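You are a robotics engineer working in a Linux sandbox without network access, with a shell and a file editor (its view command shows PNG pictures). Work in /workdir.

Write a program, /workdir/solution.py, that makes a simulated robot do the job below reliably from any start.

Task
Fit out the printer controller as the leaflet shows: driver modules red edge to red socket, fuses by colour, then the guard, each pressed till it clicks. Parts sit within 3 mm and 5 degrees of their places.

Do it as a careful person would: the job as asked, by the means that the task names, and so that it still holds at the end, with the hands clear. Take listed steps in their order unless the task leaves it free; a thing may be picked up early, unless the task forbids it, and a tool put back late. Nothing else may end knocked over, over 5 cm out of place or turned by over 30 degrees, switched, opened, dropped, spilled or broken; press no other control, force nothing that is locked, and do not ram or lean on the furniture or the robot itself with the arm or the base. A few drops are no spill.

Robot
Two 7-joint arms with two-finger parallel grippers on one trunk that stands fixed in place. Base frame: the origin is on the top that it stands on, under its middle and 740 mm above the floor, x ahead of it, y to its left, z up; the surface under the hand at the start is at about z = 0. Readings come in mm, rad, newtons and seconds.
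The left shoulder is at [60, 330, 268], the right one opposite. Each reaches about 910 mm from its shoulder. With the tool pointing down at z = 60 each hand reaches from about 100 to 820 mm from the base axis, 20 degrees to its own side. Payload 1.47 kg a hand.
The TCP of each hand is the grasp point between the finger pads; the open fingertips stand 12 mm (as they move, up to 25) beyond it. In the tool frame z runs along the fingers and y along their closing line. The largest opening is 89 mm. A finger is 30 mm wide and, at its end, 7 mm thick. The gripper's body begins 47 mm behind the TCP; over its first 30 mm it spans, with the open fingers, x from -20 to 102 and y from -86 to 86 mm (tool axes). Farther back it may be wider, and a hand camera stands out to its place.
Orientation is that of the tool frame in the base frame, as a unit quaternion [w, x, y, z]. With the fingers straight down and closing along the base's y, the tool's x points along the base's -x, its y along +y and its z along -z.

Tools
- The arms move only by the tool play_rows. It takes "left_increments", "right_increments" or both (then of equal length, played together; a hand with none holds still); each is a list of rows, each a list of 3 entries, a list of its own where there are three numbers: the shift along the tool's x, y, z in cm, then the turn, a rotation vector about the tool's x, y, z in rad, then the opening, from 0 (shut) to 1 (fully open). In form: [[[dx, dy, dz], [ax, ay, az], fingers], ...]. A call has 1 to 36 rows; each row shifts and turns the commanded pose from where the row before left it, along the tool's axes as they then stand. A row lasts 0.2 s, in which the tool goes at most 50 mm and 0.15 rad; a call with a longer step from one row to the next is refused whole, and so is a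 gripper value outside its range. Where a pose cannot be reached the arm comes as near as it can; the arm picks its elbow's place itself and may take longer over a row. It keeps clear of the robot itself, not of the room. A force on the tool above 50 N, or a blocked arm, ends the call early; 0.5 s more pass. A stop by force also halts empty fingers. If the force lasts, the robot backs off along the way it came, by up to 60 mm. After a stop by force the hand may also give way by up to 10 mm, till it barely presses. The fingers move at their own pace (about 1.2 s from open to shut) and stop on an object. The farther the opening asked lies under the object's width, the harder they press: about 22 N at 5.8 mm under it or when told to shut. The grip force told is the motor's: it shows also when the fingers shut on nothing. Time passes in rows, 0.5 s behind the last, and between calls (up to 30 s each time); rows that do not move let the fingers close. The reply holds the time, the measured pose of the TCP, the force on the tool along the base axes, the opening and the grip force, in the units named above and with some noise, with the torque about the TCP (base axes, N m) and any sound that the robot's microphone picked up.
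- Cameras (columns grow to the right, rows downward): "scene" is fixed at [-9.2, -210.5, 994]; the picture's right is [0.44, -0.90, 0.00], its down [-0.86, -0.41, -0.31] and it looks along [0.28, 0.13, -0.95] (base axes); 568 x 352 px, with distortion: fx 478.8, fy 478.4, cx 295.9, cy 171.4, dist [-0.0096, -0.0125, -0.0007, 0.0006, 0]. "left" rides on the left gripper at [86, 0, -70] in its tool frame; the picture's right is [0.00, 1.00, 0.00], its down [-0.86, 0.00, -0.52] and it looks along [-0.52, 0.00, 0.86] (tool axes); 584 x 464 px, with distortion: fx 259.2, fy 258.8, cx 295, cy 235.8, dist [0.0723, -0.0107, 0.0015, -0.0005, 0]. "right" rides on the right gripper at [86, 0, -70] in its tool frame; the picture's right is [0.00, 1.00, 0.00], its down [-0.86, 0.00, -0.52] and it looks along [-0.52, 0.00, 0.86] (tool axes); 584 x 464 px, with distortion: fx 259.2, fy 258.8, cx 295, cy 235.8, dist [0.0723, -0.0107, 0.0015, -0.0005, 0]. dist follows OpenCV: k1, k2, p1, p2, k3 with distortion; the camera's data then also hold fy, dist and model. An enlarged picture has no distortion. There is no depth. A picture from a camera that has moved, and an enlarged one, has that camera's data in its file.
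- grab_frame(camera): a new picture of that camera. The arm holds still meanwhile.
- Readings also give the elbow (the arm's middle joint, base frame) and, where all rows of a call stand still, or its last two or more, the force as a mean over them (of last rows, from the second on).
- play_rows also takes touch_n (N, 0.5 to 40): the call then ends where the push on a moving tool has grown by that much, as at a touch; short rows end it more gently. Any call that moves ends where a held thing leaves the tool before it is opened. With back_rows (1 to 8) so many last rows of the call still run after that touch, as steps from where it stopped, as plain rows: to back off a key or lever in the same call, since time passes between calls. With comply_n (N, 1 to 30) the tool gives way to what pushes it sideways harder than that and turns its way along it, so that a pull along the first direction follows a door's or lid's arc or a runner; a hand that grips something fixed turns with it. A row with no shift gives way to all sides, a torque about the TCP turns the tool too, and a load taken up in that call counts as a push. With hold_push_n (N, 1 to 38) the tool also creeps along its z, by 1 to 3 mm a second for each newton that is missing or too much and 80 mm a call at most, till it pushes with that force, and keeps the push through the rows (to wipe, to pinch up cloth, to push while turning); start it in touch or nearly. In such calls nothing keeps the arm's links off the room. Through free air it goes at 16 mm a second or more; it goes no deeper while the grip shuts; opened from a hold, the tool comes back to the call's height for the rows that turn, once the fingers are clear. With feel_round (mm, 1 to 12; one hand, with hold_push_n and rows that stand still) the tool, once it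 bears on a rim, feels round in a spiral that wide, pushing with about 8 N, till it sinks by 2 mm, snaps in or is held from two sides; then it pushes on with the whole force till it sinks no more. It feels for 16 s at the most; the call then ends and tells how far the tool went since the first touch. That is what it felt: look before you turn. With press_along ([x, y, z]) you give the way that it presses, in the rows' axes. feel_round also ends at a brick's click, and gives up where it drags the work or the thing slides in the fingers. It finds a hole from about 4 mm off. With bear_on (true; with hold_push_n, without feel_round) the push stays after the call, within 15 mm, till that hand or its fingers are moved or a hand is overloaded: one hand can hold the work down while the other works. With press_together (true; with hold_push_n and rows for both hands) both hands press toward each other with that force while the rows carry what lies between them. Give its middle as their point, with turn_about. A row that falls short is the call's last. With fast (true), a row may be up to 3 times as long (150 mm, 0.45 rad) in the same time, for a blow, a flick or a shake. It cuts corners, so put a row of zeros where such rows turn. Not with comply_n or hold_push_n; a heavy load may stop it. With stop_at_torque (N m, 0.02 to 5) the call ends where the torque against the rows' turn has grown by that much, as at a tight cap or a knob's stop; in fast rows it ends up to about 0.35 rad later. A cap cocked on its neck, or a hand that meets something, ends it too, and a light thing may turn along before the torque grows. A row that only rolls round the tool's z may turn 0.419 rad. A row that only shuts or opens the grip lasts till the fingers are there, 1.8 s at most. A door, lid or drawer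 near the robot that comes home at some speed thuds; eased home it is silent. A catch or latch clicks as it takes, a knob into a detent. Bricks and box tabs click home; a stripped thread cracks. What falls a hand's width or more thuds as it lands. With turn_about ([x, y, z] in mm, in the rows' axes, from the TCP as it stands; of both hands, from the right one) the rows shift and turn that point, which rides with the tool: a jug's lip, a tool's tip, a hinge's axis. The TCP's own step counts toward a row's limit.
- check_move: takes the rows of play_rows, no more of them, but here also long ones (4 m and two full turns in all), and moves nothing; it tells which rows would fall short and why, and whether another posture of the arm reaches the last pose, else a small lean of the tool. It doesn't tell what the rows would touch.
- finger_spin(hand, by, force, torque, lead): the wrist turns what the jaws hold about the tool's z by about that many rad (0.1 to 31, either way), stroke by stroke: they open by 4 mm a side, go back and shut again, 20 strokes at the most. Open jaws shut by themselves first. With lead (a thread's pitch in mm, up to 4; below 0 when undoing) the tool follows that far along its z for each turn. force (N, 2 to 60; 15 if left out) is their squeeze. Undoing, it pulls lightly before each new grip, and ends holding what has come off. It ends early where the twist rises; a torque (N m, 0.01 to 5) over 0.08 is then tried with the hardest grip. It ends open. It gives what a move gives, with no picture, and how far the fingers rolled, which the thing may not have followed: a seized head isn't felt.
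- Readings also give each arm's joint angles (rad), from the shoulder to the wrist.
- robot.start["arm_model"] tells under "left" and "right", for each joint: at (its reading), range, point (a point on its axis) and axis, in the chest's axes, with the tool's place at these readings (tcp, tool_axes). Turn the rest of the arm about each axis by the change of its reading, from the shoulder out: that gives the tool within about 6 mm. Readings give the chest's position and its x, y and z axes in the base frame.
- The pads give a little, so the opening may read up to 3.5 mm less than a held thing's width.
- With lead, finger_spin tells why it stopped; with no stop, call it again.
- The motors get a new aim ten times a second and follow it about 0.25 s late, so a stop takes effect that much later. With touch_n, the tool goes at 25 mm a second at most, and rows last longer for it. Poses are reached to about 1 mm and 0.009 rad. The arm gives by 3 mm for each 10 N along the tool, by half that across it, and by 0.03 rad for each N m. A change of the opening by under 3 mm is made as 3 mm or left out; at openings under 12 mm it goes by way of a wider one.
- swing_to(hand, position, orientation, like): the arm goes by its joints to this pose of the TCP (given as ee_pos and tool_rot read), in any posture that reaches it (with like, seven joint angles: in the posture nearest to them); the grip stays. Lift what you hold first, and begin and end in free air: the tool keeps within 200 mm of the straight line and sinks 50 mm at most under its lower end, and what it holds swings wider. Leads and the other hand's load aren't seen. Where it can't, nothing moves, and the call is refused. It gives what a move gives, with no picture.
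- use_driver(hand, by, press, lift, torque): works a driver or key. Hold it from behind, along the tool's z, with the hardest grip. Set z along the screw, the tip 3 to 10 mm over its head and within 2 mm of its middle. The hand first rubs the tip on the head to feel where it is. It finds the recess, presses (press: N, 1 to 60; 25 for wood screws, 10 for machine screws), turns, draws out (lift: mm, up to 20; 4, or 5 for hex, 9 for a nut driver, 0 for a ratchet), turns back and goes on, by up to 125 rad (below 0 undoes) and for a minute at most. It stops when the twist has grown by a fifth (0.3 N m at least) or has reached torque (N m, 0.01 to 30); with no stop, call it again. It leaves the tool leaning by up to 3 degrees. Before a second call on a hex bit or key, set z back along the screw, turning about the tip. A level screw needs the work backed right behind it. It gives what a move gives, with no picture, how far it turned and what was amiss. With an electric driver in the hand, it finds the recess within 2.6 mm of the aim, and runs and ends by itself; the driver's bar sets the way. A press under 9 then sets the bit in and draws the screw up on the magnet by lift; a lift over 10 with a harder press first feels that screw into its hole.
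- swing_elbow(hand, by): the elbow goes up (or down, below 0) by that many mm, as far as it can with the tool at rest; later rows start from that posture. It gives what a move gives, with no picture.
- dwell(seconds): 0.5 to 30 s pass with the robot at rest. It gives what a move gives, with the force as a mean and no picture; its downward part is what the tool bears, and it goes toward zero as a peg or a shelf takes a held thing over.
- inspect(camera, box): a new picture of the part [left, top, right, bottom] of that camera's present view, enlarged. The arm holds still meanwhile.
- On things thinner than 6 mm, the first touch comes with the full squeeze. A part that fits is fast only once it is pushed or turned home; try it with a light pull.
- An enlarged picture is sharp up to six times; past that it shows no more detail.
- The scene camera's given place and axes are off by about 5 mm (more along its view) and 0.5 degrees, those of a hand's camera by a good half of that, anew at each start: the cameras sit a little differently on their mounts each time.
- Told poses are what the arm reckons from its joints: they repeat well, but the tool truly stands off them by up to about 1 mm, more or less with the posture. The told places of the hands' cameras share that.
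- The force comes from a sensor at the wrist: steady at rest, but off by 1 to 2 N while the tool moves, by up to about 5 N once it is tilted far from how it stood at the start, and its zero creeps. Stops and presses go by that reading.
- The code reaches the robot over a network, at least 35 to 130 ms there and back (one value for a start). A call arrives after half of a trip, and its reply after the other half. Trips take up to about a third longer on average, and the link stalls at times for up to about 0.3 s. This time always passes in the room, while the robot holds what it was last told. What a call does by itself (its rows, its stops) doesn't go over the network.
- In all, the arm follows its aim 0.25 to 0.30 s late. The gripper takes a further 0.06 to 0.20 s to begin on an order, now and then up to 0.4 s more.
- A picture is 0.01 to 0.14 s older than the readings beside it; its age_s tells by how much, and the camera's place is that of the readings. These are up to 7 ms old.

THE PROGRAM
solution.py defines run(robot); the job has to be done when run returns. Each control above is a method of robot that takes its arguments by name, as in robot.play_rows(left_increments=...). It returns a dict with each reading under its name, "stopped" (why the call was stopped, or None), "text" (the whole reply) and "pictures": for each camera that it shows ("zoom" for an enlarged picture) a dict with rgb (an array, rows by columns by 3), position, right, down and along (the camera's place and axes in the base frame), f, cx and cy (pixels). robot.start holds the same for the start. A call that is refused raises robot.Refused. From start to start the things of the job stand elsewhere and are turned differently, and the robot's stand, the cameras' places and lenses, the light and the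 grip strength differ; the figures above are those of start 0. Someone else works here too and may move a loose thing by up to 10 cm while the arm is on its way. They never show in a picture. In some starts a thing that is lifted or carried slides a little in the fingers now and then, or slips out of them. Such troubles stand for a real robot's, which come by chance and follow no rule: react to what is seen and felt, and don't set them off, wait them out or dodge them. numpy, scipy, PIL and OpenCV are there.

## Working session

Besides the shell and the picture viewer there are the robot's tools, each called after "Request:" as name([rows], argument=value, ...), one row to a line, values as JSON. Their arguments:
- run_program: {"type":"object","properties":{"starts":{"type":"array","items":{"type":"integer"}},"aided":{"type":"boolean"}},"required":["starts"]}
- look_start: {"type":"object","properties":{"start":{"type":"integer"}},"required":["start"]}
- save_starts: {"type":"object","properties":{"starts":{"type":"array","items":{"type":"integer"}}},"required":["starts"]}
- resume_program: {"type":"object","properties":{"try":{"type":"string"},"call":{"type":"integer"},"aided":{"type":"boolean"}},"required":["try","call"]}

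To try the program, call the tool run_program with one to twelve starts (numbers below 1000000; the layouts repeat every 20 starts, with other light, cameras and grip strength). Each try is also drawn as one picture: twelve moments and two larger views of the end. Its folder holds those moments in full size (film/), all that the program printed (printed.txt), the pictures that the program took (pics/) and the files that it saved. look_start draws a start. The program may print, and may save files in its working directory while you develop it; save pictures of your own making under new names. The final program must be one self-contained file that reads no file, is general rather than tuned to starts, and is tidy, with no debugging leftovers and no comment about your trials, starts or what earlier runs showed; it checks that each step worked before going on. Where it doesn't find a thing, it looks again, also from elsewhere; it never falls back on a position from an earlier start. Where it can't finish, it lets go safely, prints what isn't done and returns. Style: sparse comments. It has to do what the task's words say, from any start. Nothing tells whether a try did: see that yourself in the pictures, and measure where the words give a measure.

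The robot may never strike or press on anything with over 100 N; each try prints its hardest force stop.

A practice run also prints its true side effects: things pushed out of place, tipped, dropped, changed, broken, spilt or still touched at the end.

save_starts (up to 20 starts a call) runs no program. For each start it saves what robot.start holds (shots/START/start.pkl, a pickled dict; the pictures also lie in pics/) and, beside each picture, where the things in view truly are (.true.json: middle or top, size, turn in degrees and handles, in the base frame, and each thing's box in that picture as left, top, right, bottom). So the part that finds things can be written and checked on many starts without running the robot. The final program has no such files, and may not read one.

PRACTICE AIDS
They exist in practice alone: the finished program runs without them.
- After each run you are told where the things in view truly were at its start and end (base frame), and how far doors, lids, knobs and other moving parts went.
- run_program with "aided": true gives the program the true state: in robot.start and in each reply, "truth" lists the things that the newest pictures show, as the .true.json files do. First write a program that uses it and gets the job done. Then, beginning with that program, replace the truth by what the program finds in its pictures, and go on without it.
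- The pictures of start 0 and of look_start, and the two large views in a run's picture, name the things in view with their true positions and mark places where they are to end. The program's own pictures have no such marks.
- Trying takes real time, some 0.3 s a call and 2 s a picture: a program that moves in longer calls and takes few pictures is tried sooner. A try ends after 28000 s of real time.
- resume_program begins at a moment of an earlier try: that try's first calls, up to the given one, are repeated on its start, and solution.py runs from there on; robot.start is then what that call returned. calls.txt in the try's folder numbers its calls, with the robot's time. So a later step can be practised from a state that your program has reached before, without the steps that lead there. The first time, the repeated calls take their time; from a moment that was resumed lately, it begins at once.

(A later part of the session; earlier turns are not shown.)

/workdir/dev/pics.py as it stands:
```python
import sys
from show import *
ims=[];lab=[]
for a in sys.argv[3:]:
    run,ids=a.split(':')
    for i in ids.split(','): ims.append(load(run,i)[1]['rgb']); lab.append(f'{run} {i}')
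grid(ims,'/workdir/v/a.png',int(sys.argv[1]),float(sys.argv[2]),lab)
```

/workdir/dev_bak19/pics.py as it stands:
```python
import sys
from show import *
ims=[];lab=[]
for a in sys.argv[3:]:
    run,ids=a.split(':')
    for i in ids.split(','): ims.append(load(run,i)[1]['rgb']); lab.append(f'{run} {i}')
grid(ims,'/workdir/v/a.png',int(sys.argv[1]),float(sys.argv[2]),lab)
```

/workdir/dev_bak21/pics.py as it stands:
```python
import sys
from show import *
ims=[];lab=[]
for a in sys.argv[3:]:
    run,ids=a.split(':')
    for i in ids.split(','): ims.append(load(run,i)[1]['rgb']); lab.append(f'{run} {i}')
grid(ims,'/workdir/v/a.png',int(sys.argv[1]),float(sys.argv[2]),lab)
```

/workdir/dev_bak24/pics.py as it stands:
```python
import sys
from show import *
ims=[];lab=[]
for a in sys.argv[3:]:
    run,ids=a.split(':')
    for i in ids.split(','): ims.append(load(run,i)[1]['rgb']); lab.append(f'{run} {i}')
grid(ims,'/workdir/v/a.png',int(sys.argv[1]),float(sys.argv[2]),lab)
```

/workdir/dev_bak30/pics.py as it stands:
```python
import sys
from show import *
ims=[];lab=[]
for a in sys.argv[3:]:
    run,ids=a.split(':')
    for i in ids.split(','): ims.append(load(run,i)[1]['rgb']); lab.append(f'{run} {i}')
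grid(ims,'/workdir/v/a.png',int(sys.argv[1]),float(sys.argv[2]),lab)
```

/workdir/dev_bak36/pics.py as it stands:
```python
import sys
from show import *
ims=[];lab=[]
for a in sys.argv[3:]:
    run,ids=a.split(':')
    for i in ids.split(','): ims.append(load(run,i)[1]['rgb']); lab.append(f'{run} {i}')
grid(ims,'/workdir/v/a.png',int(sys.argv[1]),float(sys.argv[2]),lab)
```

View /workdir/runs/036_start88/film.png

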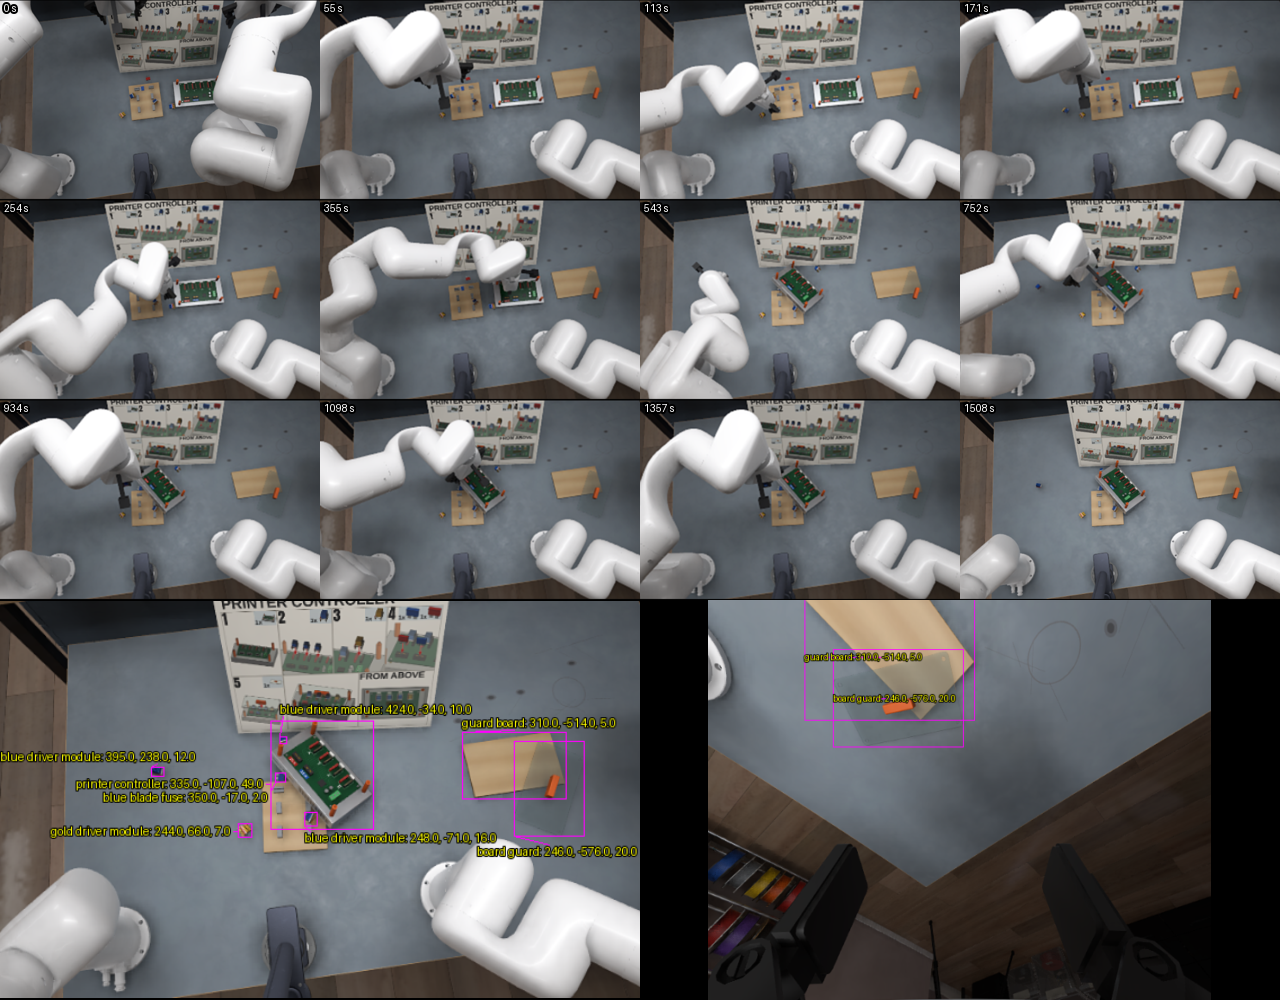

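```bash
cd /workdir/runs/036_start88; grep -n -E "^(< plan|!!!|> drag|< is_home|< line_up|   locate)" log.txt | cut -c1-170 | head -50
```

```text
11:   locate controller 0.78 129 [ 290. -256.   39.] zoom#1
12:   locate leaflet 0.91 68 [ 424. -148.    0.] zoom#1
13:   locate board 0.97 115 [288. -36.   9.] zoom#1
21:   locate controller 0.78 127 [ 292. -256.   39.] zoom#6
22:   locate leaflet 0.85 68 [ 426. -153.    0.] zoom#6
23:   locate board 0.96 116 [290. -36.   9.] zoom#6
52:< plan 11s blue module at [316.  19.  16.] tilt 98 -> stand axis 1 w 15.0 open 24.0 lean 58 twist -23 hold at [-9.   0.  27.5] phi 40
70:!!! TROUBLE in deliver: the left arm was stopped: stopped in row 15 (left hand): the held thing left the tool; the commanded pose is now the measured one z#21
81:   locate controller 0.79 128 [ 293. -255.   39.] zoom#23
82:   locate leaflet 0.88 66 [ 427. -153.    0.] zoom#23
83:   locate board 0.97 120 [291. -35.   9.] zoom#23
112:< plan 9s blue module at [270. 129.   7.] tilt 97 -> stand axis 1 w 15.0 open 24.0 lean 57 twist 99 hold at [-9.   0.  27.5] phi 40
152:< plan 5s blue module at [390. 240.  17.] tilt 1 -> seat axis 1 w 15.0 open 24.0 lean 1 twist 89 hold at [ 0.   0.  21.5] phi 0
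182:< line_up 10s miss [-0.4  -0.02 -9.17] 0.4deg
247:< line_up 25s miss [ 0.11  0.25 -8.44] 0.4deg
293:< line_up 15s miss [ 0.13 -0.42 -7.99] 0.7deg
331:!!! TROUBLE in insert: the blue module does not click home z#49
336:   locate controller 0.46 146 [ 340. -101.   39.] zoom#51
337:   locate leaflet 0.93 49 [ 441. -151.    0.] zoom#51
338:   locate board 0.92 88 [263. -39.   9.] zoom#51
368:   locate controller 0.46 145 [ 342. -100.   39.] zoom#57
369:   locate leaflet 0.89 53 [ 441. -151.    0.] zoom#57
370:   locate board 0.92 88 [263. -39.   9.] zoom#57
454:< plan 8s blue module at [391. 241.  17.] tilt 2 -> seat axis 1 w 15.0 open 24.0 lean 2 twist -125 hold at [ 0.   0.  22.2] phi 0
480:!!! TROUBLE in line_up: the controller is no longer where it was z#90
485:   locate controller 0.46 153 [ 338. -112.   39.] zoom#92
486:   locate leaflet 0.90 48 [ 439. -148.    0.] zoom#92
487:   locate board 0.92 97 [263. -39.   9.] zoom#92
502:!!! TROUBLE in line_up: the controller is no longer where it was z#94
507:   locate controller 0.51 151 [ 340. -111.   39.] zoom#96
508:   locate leaflet 0.85 32 [ 439. -148.    0.] zoom#96
509:   locate board 0.93 97 [262. -39.   9.] zoom#96
524:!!! TROUBLE in line_up: the controller is no longer where it was z#98
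529:   locate controller 0.53 153 [ 339. -111.   39.] zoom#100
530:   locate leaflet 0.86 37 [ 439. -147.    0.] zoom#100
531:   locate board 0.93 96 [262. -39.   9.] zoom#100
540:!!! TROUBLE in deliver: the left arm was stopped: stopped in row 25 (left hand): the held thing left the tool; the commanded pose is now the measured one z#101
549:   locate controller 0.47 154 [ 340. -110.   39.] zoom#103
550:   locate leaflet 0.91 52 [ 443. -151.    0.] zoom#103
551:   locate board 0.92 97 [262. -39.   9.] zoom#103
617:< plan 21s blue module at [ 416. -184.    9.] tilt 102 -> lay axis 0 w 15.3 open 19.8 lean 18 twist -78 hold at [-5.   0.  25.2] phi 120
656:< plan 9s blue module at [382. 232.   9.] tilt 102 -> stand axis 0 w 15.3 open 24.3 lean 42 twist -116 hold at [-5.   0.  29.7] phi 60
706:< plan 13s blue module at [434. 240.  17.] tilt 0 -> seat axis 1 w 15.0 open 24.0 lean 0 twist 55 hold at [ 5.   0.  21.5] phi 0
732:!!! TROUBLE in line_up: the controller is no longer where it was z#140
737:   locate controller 0.48 155 [ 339. -110.   39.] zoom#142
738:   locate leaflet 0.92 45 [ 442. -150.    0.] zoom#142
739:   locate board 0.92 96 [262. -39.   9.] zoom#142
755:!!! TROUBLE in line_up: the controller is no longer where it was z#144
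760:   locate controller 0.47 147 [ 341. -110.   39.] zoom#146
761:   locate leaflet 0.94 46 [ 443. -151.    0.] zoom#146
```

```bash
cd /workdir/runs/036_start88; sed -n 160,336p log.txt | grep -v check: | sed -e 's/ el=[0-9]* q=\[[^]]*\]//' | cut -c1-230
```

```text
[162] l 7  t=322.5 p=[390.8, 239.6, 63.6] w=14.8/26 F=[-0.3, 0.3, 0.1]  
[163] l 5  t=324.1 p=[390.1, 239.7, 83.3] w=14.8/26 F=[-0.4, 0.2, -0.1]  
> check_held z#42
   track blue module 0.81 d=[ 0.11  0.01 -0.03] 0.2deg zoom#42
< check_held 1s G [-0.4 -0.  22.1] turned 0.1
< pick 24s 
< take 29s 
> deliver z#43
[167] l 27  t=330.3 p=[315.8, -208.6, 133.7] w=14.8/26 F=[-0.4, 0.4, 0.0]  
[168] l 8 {'touch_n': 5} t=332.5 p=[316.5, -208.6, 109.1] w=14.8/26 F=[-0.5, 0.4, 0.1]  
> insert z#43
> line_up z#43
> check_held z#44
   track blue module 0.88 d=[-0.09  0.02 -1.58] 0.5deg zoom#43
< check_held 0s G [-0.5  0.1 23.7] turned 0.6
   refit controller 0.89 d=[-0.11  0.16  0.13] 0.0deg zoom#43
[170] l 7 {'touch_n': 4} t=334.7 p=[316.1, -207.8, 91.7] w=14.8/26 F=[-0.3, 0.3, 0.0]  
[171] l 6  t=336.5 p=[315.8, -207.9, 91.6] w=14.8/26 F=[-0.4, 0.3, 0.1]  
> check_held z#45
   track blue module 0.86 d=[-0.01 -0.01 -0.01] 0.2deg zoom#44
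< check_held 0s G [-0.5  0.  23.7] turned 0.5
   refit controller 0.86 d=[-0.09  0.16  0.07] 0.0deg zoom#44
< line_up 10s miss [-0.4  -0.02 -9.17] 0.4deg
   height 9.17
[173] l 13 {'touch_n': 3.5} t=338.7 p=[316.5, -208.0, 88.3] w=14.8/26 F=[-0.2, 0.8, 0.9] stopped in row 8 (left hand): the force on the tool changed by as much as was asked; the commanded pose now lies on the row's line, as far al
[174] l 3  t=339.9 p=[316.4, -208.0, 88.4] w=14.8/26 F=[0.0, 0.6, 0.9]  
[175] l 3  t=341.1 p=[316.4, -208.0, 88.4] w=14.8/26 F=[-0.2, 0.6, 0.9]  
[176] l 3  t=342.2 p=[316.2, -208.0, 89.6] w=14.8/26 F=[-0.5, 0.4, 0.5]  
   height 7.17
[177] l 4  t=343.6 p=[316.6, -208.3, 88.5] w=14.8/26 F=[-0.6, 1.7, 2.9]  
[178] l 4  t=345.0 p=[316.5, -208.3, 88.2] w=14.8/26 F=[0.2, 1.7, 3.4]  
[179] l 3  t=346.2 p=[316.5, -208.4, 88.1] w=14.8/26 F=[-1.4, 3.2, 5.9]  
[180] l 3  t=347.4 p=[316.5, -208.4, 88.1] w=14.8/26 F=[-1.4, 3.2, 5.9]  
[181] l 3  t=348.6 p=[316.4, -208.2, 88.1] w=14.8/26 F=[-0.2, 1.3, 4.6]  
[182] l 3  t=349.8 p=[316.4, -208.2, 88.1] w=14.8/26 F=[-0.2, 1.2, 4.8]  
[183] l 3  t=350.9 p=[316.4, -208.2, 88.1] w=14.8/26 F=[-0.4, 1.8, 6.2]  
   height 5.67
[184] l 4  t=352.3 p=[316.4, -208.1, 88.1] w=14.8/27 F=[0.4, 0.1, 3.0]  
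[185] l 3  t=353.5 p=[316.5, -208.1, 88.1] w=14.8/27 F=[-0.4, -1.9, 2.4]  
[186] l 3  t=354.7 p=[316.5, -208.1, 88.1] w=14.8/26 F=[-0.4, -1.9, 2.4]  
[187] l 3  t=355.9 p=[316.5, -208.2, 88.1] w=14.8/26 F=[-0.4, -0.6, 1.0]  
[188] l 10 {'hold_push_n': 20, 'feel_round': 2.5, 'press_along': [-0.012557359574661696, 0.010113484212305176, 0.9998700066296621]} t=367.8 p=[315.9, -205.5, 83.2] w=14.8/26 F=[-0.1, 0.3, 0.6] stopped in row 10 (left hand): it san
   height 0.77
[189] l 4  t=369.2 p=[315.9, -205.5, 83.2] w=14.8/26 F=[-1.1, 2.4, 4.3]  
[190] l 4  t=370.6 p=[315.9, -205.5, 83.2] w=14.8/27 F=[-1.4, 3.3, 6.1]  
[191] l 4  t=372.0 p=[315.8, -205.5, 83.2] w=14.8/26 F=[-1.7, 2.9, 8.8]  
[192] l 4  t=373.4 p=[315.8, -205.5, 83.2] w=14.8/26 F=[-1.0, 3.4, 9.9]  
[193] l 4  t=374.8 p=[315.8, -205.5, 83.2] w=14.8/26 F=[-1.7, 5.5, 13.7]  
[194] l 4  t=376.2 p=[315.7, -205.4, 83.1] w=14.8/26 F=[-2.1, 5.3, 16.0]  
[195] l 4  t=377.6 p=[315.7, -205.4, 83.1] w=14.8/26 F=[-2.6, 6.1, 17.8]  
[196] l 3  t=378.8 p=[315.7, -205.3, 83.0] w=14.8/26 F=[-2.0, 3.9, 16.7]  
[197] l 3  t=379.9 p=[315.7, -205.3, 83.0] w=14.8/26 F=[-2.5, 4.7, 18.5]  
[198] l 3  t=381.1 p=[315.6, -205.2, 83.0] w=14.8/26 F=[-0.8, 1.7, 17.1]  
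[199] l 3  t=382.3 p=[315.6, -205.2, 82.9] w=14.8/26 F=[-1.2, 2.3, 18.8]  
[200] l 6  t=384.1 p=[315.6, -205.2, 82.9] w=14.8/26 F=[0.4, -1.8, 11.5]  
[201] l 6  t=385.9 p=[315.6, -205.1, 82.9] w=14.8/26 F=[1.0, -3.8, 8.0]  
[202] l 5  t=387.5 p=[315.6, -205.2, 82.9] w=14.8/27 F=[1.8, -4.5, 3.4]  
[203] l 4  t=388.9 p=[315.7, -205.3, 82.9] w=14.8/26 F=[0.7, -2.7, 3.1]  
[204] l 3  t=390.1 p=[315.7, -205.3, 82.9] w=14.8/26 F=[0.4, -2.7, 3.1]  
[205] l 3  t=391.2 p=[315.7, -205.3, 82.9] w=14.8/26 F=[0.8, -3.4, 1.4]  
[206] l 3  t=392.4 p=[315.7, -205.4, 83.0] w=14.8/26 F=[0.7, -1.2, 2.8]  
[207] l 3  t=393.6 p=[315.7, -205.4, 83.0] w=14.8/26 F=[1.1, -2.2, 1.2]  
[208] l 3  t=394.8 p=[315.7, -205.4, 83.0] w=14.8/26 F=[1.1, -2.2, 1.1]  
[209] l 3  t=396.0 p=[315.7, -205.4, 83.0] w=14.8/26 F=[0.9, -2.1, 1.2]  
[210] l 3  t=397.2 p=[315.8, -205.4, 83.0] w=14.8/26 F=[-0.2, -2.1, 2.0]  
[211] l 3  t=398.4 p=[315.8, -205.5, 83.0] w=14.8/26 F=[-0.6, 0.1, 3.1]  
[212] l 3  t=399.5 p=[315.8, -205.5, 83.0] w=14.8/26 F=[-0.2, -0.4, 0.9]  
[213] l 7  t=401.5 p=[315.2, -204.8, 94.6] w=15.2/26 F=[-0.6, 0.5, -0.1]  
> line_up z#45
> check_held z#46
   track blue module 0.64 d=[0.01 0.12 0.11] 0.1deg zoom#45
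< check_held 0s G [-0.5  0.  23.7] turned 0.5
   refit controller 0.60 d=[0.07 0.77 0.29] 1.4deg zoom#45
[215] l 4 {'touch_n': 4} t=403.6 p=[314.1, -206.4, 90.3] w=15.2/26 F=[-0.4, 0.4, 0.2]  
[216] l 6  t=405.4 p=[314.0, -206.7, 90.8] w=15.2/26 F=[-0.6, 0.5, 0.0]  
[217] l 6  t=407.2 p=[314.4, -206.8, 90.3] w=15.2/27 F=[-0.6, 0.4, 0.3]  
> check_held z#47
   track blue module 0.62 d=[-0.02  0.04  0.04] 0.5deg zoom#46
< check_held 0s G [-0.5  0.  23.7] turned 0.5
   refit controller 0.79 d=[-0.35  0.41 -0.26] 1.0deg zoom#46
[219] l 3 {'touch_n': 4} t=409.2 p=[314.4, -206.8, 90.3] w=15.2/26 F=[-0.6, 0.4, 0.2]  
[220] l 6  t=410.9 p=[314.4, -206.8, 90.6] w=15.2/26 F=[-0.5, 0.3, 0.2]  
[221] l 6  t=412.7 p=[314.7, -206.6, 90.9] w=15.2/26 F=[-0.5, 0.4, 0.2]  
> check_held z#48
   track blue module 0.62 d=[-0.01  0.09  0.08] 0.2deg zoom#47
< check_held 0s G [-0.5  0.  23.7] turned 0.5
   refit controller 0.87 d=[-0.04  0.11 -0.  ] 0.0deg zoom#47
< line_up 25s miss [ 0.11  0.25 -8.44] 0.4deg
   height 8.44
[223] l 12 {'touch_n': 3.5} t=416.0 p=[314.9, -207.2, 82.1] w=14.8/26 F=[-0.7, 0.3, 1.9]  
[224] l 3  t=417.2 p=[314.9, -207.2, 82.1] w=14.8/26 F=[-0.4, -0.2, 2.0]  
[225] l 3  t=418.4 p=[314.8, -207.1, 82.8] w=14.8/26 F=[-0.4, 0.1, 0.1]  
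   height 0.34
[226] l 4  t=419.8 p=[314.8, -207.0, 82.2] w=14.8/26 F=[-0.8, 0.8, 2.7]  
[227] l 4  t=421.2 p=[314.8, -207.0, 82.1] w=14.8/26 F=[-1.1, 1.9, 4.6]  
[228] l 3  t=422.4 p=[314.8, -206.9, 82.2] w=14.8/26 F=[-0.8, 0.6, 5.4]  
   height -0.26
   height -0.26
[229] l 4  t=423.8 p=[314.8, -206.9, 82.2] w=14.8/27 F=[-1.3, 1.4, 7.1]  
[230] l 4  t=425.1 p=[314.9, -207.0, 82.1] w=14.8/27 F=[-2.0, 3.4, 10.7]  
[231] l 4  t=426.5 p=[314.9, -207.2, 82.0] w=14.8/26 F=[-2.4, 3.9, 12.0]  
[232] l 4  t=427.9 p=[315.0, -207.9, 81.2] w=14.8/26 F=[-1.2, 1.7, 13.3]  
[233] l 4  t=429.3 p=[315.0, -208.2, 80.7] w=14.8/26 F=[-1.4, 0.9, 13.4]  
[234] l 4  t=430.7 p=[315.0, -208.3, 80.5] w=14.8/27 F=[-2.2, 3.5, 17.3]  
[235] l 3  t=431.9 p=[315.0, -208.3, 80.5] w=14.8/26 F=[-2.2, 3.5, 17.1]  
[236] l 3  t=433.1 p=[315.0, -208.3, 80.5] w=14.8/26 F=[-2.3, 2.3, 18.3]  
[237] l 6  t=434.9 p=[315.0, -208.3, 80.5] w=14.8/26 F=[-1.2, -0.8, 13.0]  
[238] l 6  t=436.6 p=[314.9, -208.1, 80.5] w=14.8/26 F=[0.0, -3.4, 7.5]  
[239] l 5  t=438.2 p=[314.9, -208.1, 80.5] w=14.8/26 F=[0.4, -3.5, 4.8]  
[240] l 4  t=439.6 p=[314.9, -208.1, 80.5] w=14.8/26 F=[0.7, -4.5, 3.0]  
[241] l 3  t=440.8 p=[314.9, -208.1, 80.5] w=14.8/27 F=[0.7, -3.4, 2.2]  
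[242] l 3  t=442.0 p=[314.9, -208.1, 80.5] w=14.8/26 F=[0.8, -3.5, 2.1]  
[243] l 3  t=443.2 p=[315.1, -208.4, 80.6] w=14.8/26 F=[-0.8, -0.7, 3.0]  
[244] l 3  t=444.4 p=[315.1, -208.4, 80.6] w=14.8/26 F=[-0.4, -2.5, 1.5]  
[245] l 3  t=445.6 p=[315.1, -208.4, 80.6] w=14.8/26 F=[-0.6, -2.5, 1.4]  
[246] l 3  t=446.8 p=[315.1, -208.4, 80.6] w=14.8/26 F=[-0.3, -2.4, 1.5]  
[247] l 3  t=447.9 p=[315.1, -208.3, 80.6] w=14.8/26 F=[-0.5, -2.5, 1.5]  
[248] l 3  t=449.1 p=[315.1, -208.5, 80.6] w=14.8/26 F=[-1.0, 0.0, 2.8]  
[249] l 3  t=450.3 p=[315.1, -208.5, 80.6] w=14.8/26 F=[-0.6, -0.5, 0.6]  
[250] l 7  t=452.3 p=[314.6, -208.3, 93.0] w=14.8/27 F=[-0.5, 0.3, -0.1]  
> line_up z#48
> check_held z#49
   track blue module 0.74 d=[-0.03  0.15  0.78] 4.2deg zoom#48
< check_held 0s G [-0.6  0.1 22.9] turned 4.8
   refit controller 0.93 d=[-0.12 -0.03 -0.01] 0.1deg zoom#48
[252] l 4 {'touch_n': 4} t=454.0 p=[314.5, -203.6, 89.9] w=14.8/27 F=[-0.5, 0.2, 0.0]  
[253] l 6  t=455.8 p=[314.3, -205.1, 89.7] w=14.8/26 F=[-0.4, 0.2, 0.0]  
[254] l 6  t=457.6 p=[314.4, -205.1, 90.2] w=14.8/27 F=[-0.5, 0.1, 0.0]  
[255] l 6  t=459.4 p=[314.5, -204.9, 89.6] w=14.8/26 F=[-0.5, 0.1, 0.1]  
> check_held z#50
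   track blue module 0.74 d=[-0.01  0.02  0.03] 0.4deg zoom#49
< check_held 0s G [-0.6  0.1 22.9] turned 4.7
   refit controller 0.93 d=[-0.09 -0.   -0.04] 0.1deg zoom#49
< line_up 15s miss [ 0.13 -0.42 -7.99] 0.7deg
   height 7.99
[257] l 11 {'touch_n': 3.5} t=461.0 p=[314.9, -204.5, 87.5] w=14.8/26 F=[-0.4, 0.6, 0.3] stopped in row 4 (left hand): the force on the tool changed by as much as was asked; the commanded pose now lies on the row's line, as far al
   height 5.89
[258] l 4  t=462.4 p=[315.0, -204.4, 86.9] w=14.8/26 F=[-0.2, 0.9, 1.9]  
[259] l 4  t=463.8 p=[315.0, -204.4, 86.0] w=14.8/26 F=[-0.5, 1.5, 3.5]  
[260] l 3  t=465.0 p=[315.1, -204.4, 85.7] w=14.8/26 F=[-0.7, 1.7, 4.1]  
[261] l 3  t=466.2 p=[315.1, -204.4, 85.8] w=14.8/26 F=[-1.0, 2.6, 5.9]  
   height 4.19
[262] l 4  t=467.6 p=[315.1, -204.2, 85.9] w=14.8/26 F=[-0.5, 0.1, 2.9]  
[263] l 3  t=468.8 p=[315.1, -204.3, 86.2] w=14.8/26 F=[-0.5, -2.3, 1.0]  
[264] l 3  t=470.0 p=[315.1, -204.4, 86.1] w=14.8/26 F=[-0.7, -0.4, 2.7]  
[265] l 3  t=471.2 p=[315.1, -204.4, 86.2] w=14.8/26 F=[-0.4, -0.5, 0.9]  
[266] l 10 {'hold_push_n': 20, 'feel_round': 2.5, 'press_along': [-0.07191389189345751, 0.00818174826941842, 0.997377286260316]} t=479.5 p=[314.4, -201.8, 81.7] w=14.8/26 F=[-0.5, -0.2, 0.5] stopped in row 10 (left hand): it sank 
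   height 0.16
[267] l 4  t=480.9 p=[314.4, -201.9, 81.7] w=14.8/26 F=[-0.7, 0.9, 2.5]  
[268] l 4  t=482.3 p=[314.4, -201.9, 81.7] w=14.8/26 F=[-1.6, 2.9, 6.2]  
[269] l 4  t=483.7 p=[314.4, -201.9, 81.7] w=14.8/27 F=[-2.4, 4.9, 9.7]  
[270] l 4  t=485.1 p=[314.4, -201.9, 81.6] w=14.8/26 F=[-2.2, 3.8, 10.6]  
[271] l 4  t=486.5 p=[314.4, -201.9, 81.6] w=14.8/26 F=[-3.2, 5.9, 14.1]  
[272] l 4  t=487.9 p=[314.3, -201.8, 81.6] w=14.8/26 F=[-2.5, 5.2, 16.3]  
[273] l 4  t=489.3 p=[314.3, -201.8, 81.5] w=14.8/26 F=[-2.7, 5.9, 17.9]  
[274] l 3  t=490.4 p=[314.3, -201.7, 81.5] w=14.8/26 F=[-2.4, 3.7, 16.9]  
[275] l 3  t=491.6 p=[314.2, -201.7, 81.5] w=14.8/26 F=[-1.7, 3.8, 18.2]  
[276] l 6  t=493.4 p=[314.6, -201.8, 80.6] w=14.8/26 F=[0.6, -3.0, 9.8]  
[277] l 6  t=495.2 p=[314.6, -201.9, 80.6] w=14.8/26 F=[1.3, -3.7, 5.3]  
[278] l 4  t=496.6 p=[314.6, -201.9, 80.6] w=14.8/26 F=[1.6, -4.9, 3.5]  
[279] l 4  t=498.0 p=[314.6, -201.9, 80.6] w=14.8/26 F=[0.6, -2.8, 3.2]  
[280] l 3  t=499.2 p=[314.6, -202.0, 80.6] w=14.8/27 F=[0.8, -3.8, 1.5]  
[281] l 3  t=500.4 p=[314.6, -202.0, 80.6] w=14.8/26 F=[0.8, -3.7, 1.4]  
[282] l 3  t=501.6 p=[314.6, -202.0, 80.6] w=14.8/25 F=[0.7, -1.8, 2.7]  
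[283] l 3  t=502.7 p=[314.6, -202.0, 80.6] w=14.8/26 F=[1.1, -2.7, 0.9]  
[284] l 3  t=503.9 p=[314.6, -202.0, 80.6] w=14.8/27 F=[1.2, -2.7, 1.0]  
[285] l 3  t=505.1 p=[314.7, -202.1, 80.6] w=14.8/26 F=[-0.3, -2.5, 2.0]  
[286] l 3  t=506.3 p=[314.7, -202.1, 80.6] w=14.8/26 F=[-0.4, -0.5, 2.9]  
[287] l 3  t=507.5 p=[314.7, -202.2, 80.6] w=14.8/26 F=[-0.3, -0.5, 3.0]  
[288] l 3  t=508.7 p=[314.7, -202.2, 80.6] w=14.8/26 F=[0.0, -0.7, 0.6]  
[289] l 7  t=510.7 p=[314.0, -202.1, 89.8] w=14.8/26 F=[-1.7, -1.4, -10.0]  
!!! TROUBLE in insert: the blue module does not click home z#49
> recover z#50
[290] l 7  t=512.6 p=[314.4, -201.1, 115.1] w=15.2/26 F=[-0.4, 0.3, -10.0]  
[291] l 6  t=514.4 p=[315.1, -200.7, 148.9] w=15.2/26 F=[0.4, 1.3, -9.1]  
[293] l 19  t=518.9 p=[270.2, 1.5, 332.9] w=15.2/26 F=[-0.2, 0.0, 0.0]  
   locate controller 0.46 146 [ 340. -101.   39.] zoom#51
```

```bash
cd /workdir/runs/036_start88; grep -n "heard\|sank\|went" log.txt | sed -e 's/ el=[0-9]* q=\[[^]]*\]//' | cut -c1-520 | head -12; cd ../../dev; python3 pics.py 3 0.75 036_start88:43,44,45,47,48,49
```

```text
201:[188] l 10 {'hold_push_n': 20, 'feel_round': 2.5, 'press_along': [-0.012557359574661696, 0.010113484212305176, 0.9998700066296621]} t=367.8 p=[315.9, -205.5, 83.2] w=14.8/26 F=[-0.1, 0.3, 0.6] stopped in row 10 (left hand): it sank and bears again, or is held from two sides; the commanded pose is now the measured one {'the left tool went since the first touch': [-0.6, 2.7, -4.9]}
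306:[266] l 10 {'hold_push_n': 20, 'feel_round': 2.5, 'press_along': [-0.07191389189345751, 0.00818174826941842, 0.997377286260316]} t=479.5 p=[314.4, -201.8, 81.7] w=14.8/26 F=[-0.5, -0.2, 0.5] stopped in row 10 (left hand): it sank and bears again, or is held from two sides; the commanded pose is now the measured one {'the left tool went since the first touch': [-0.7, 2.7, -4.1]}
```

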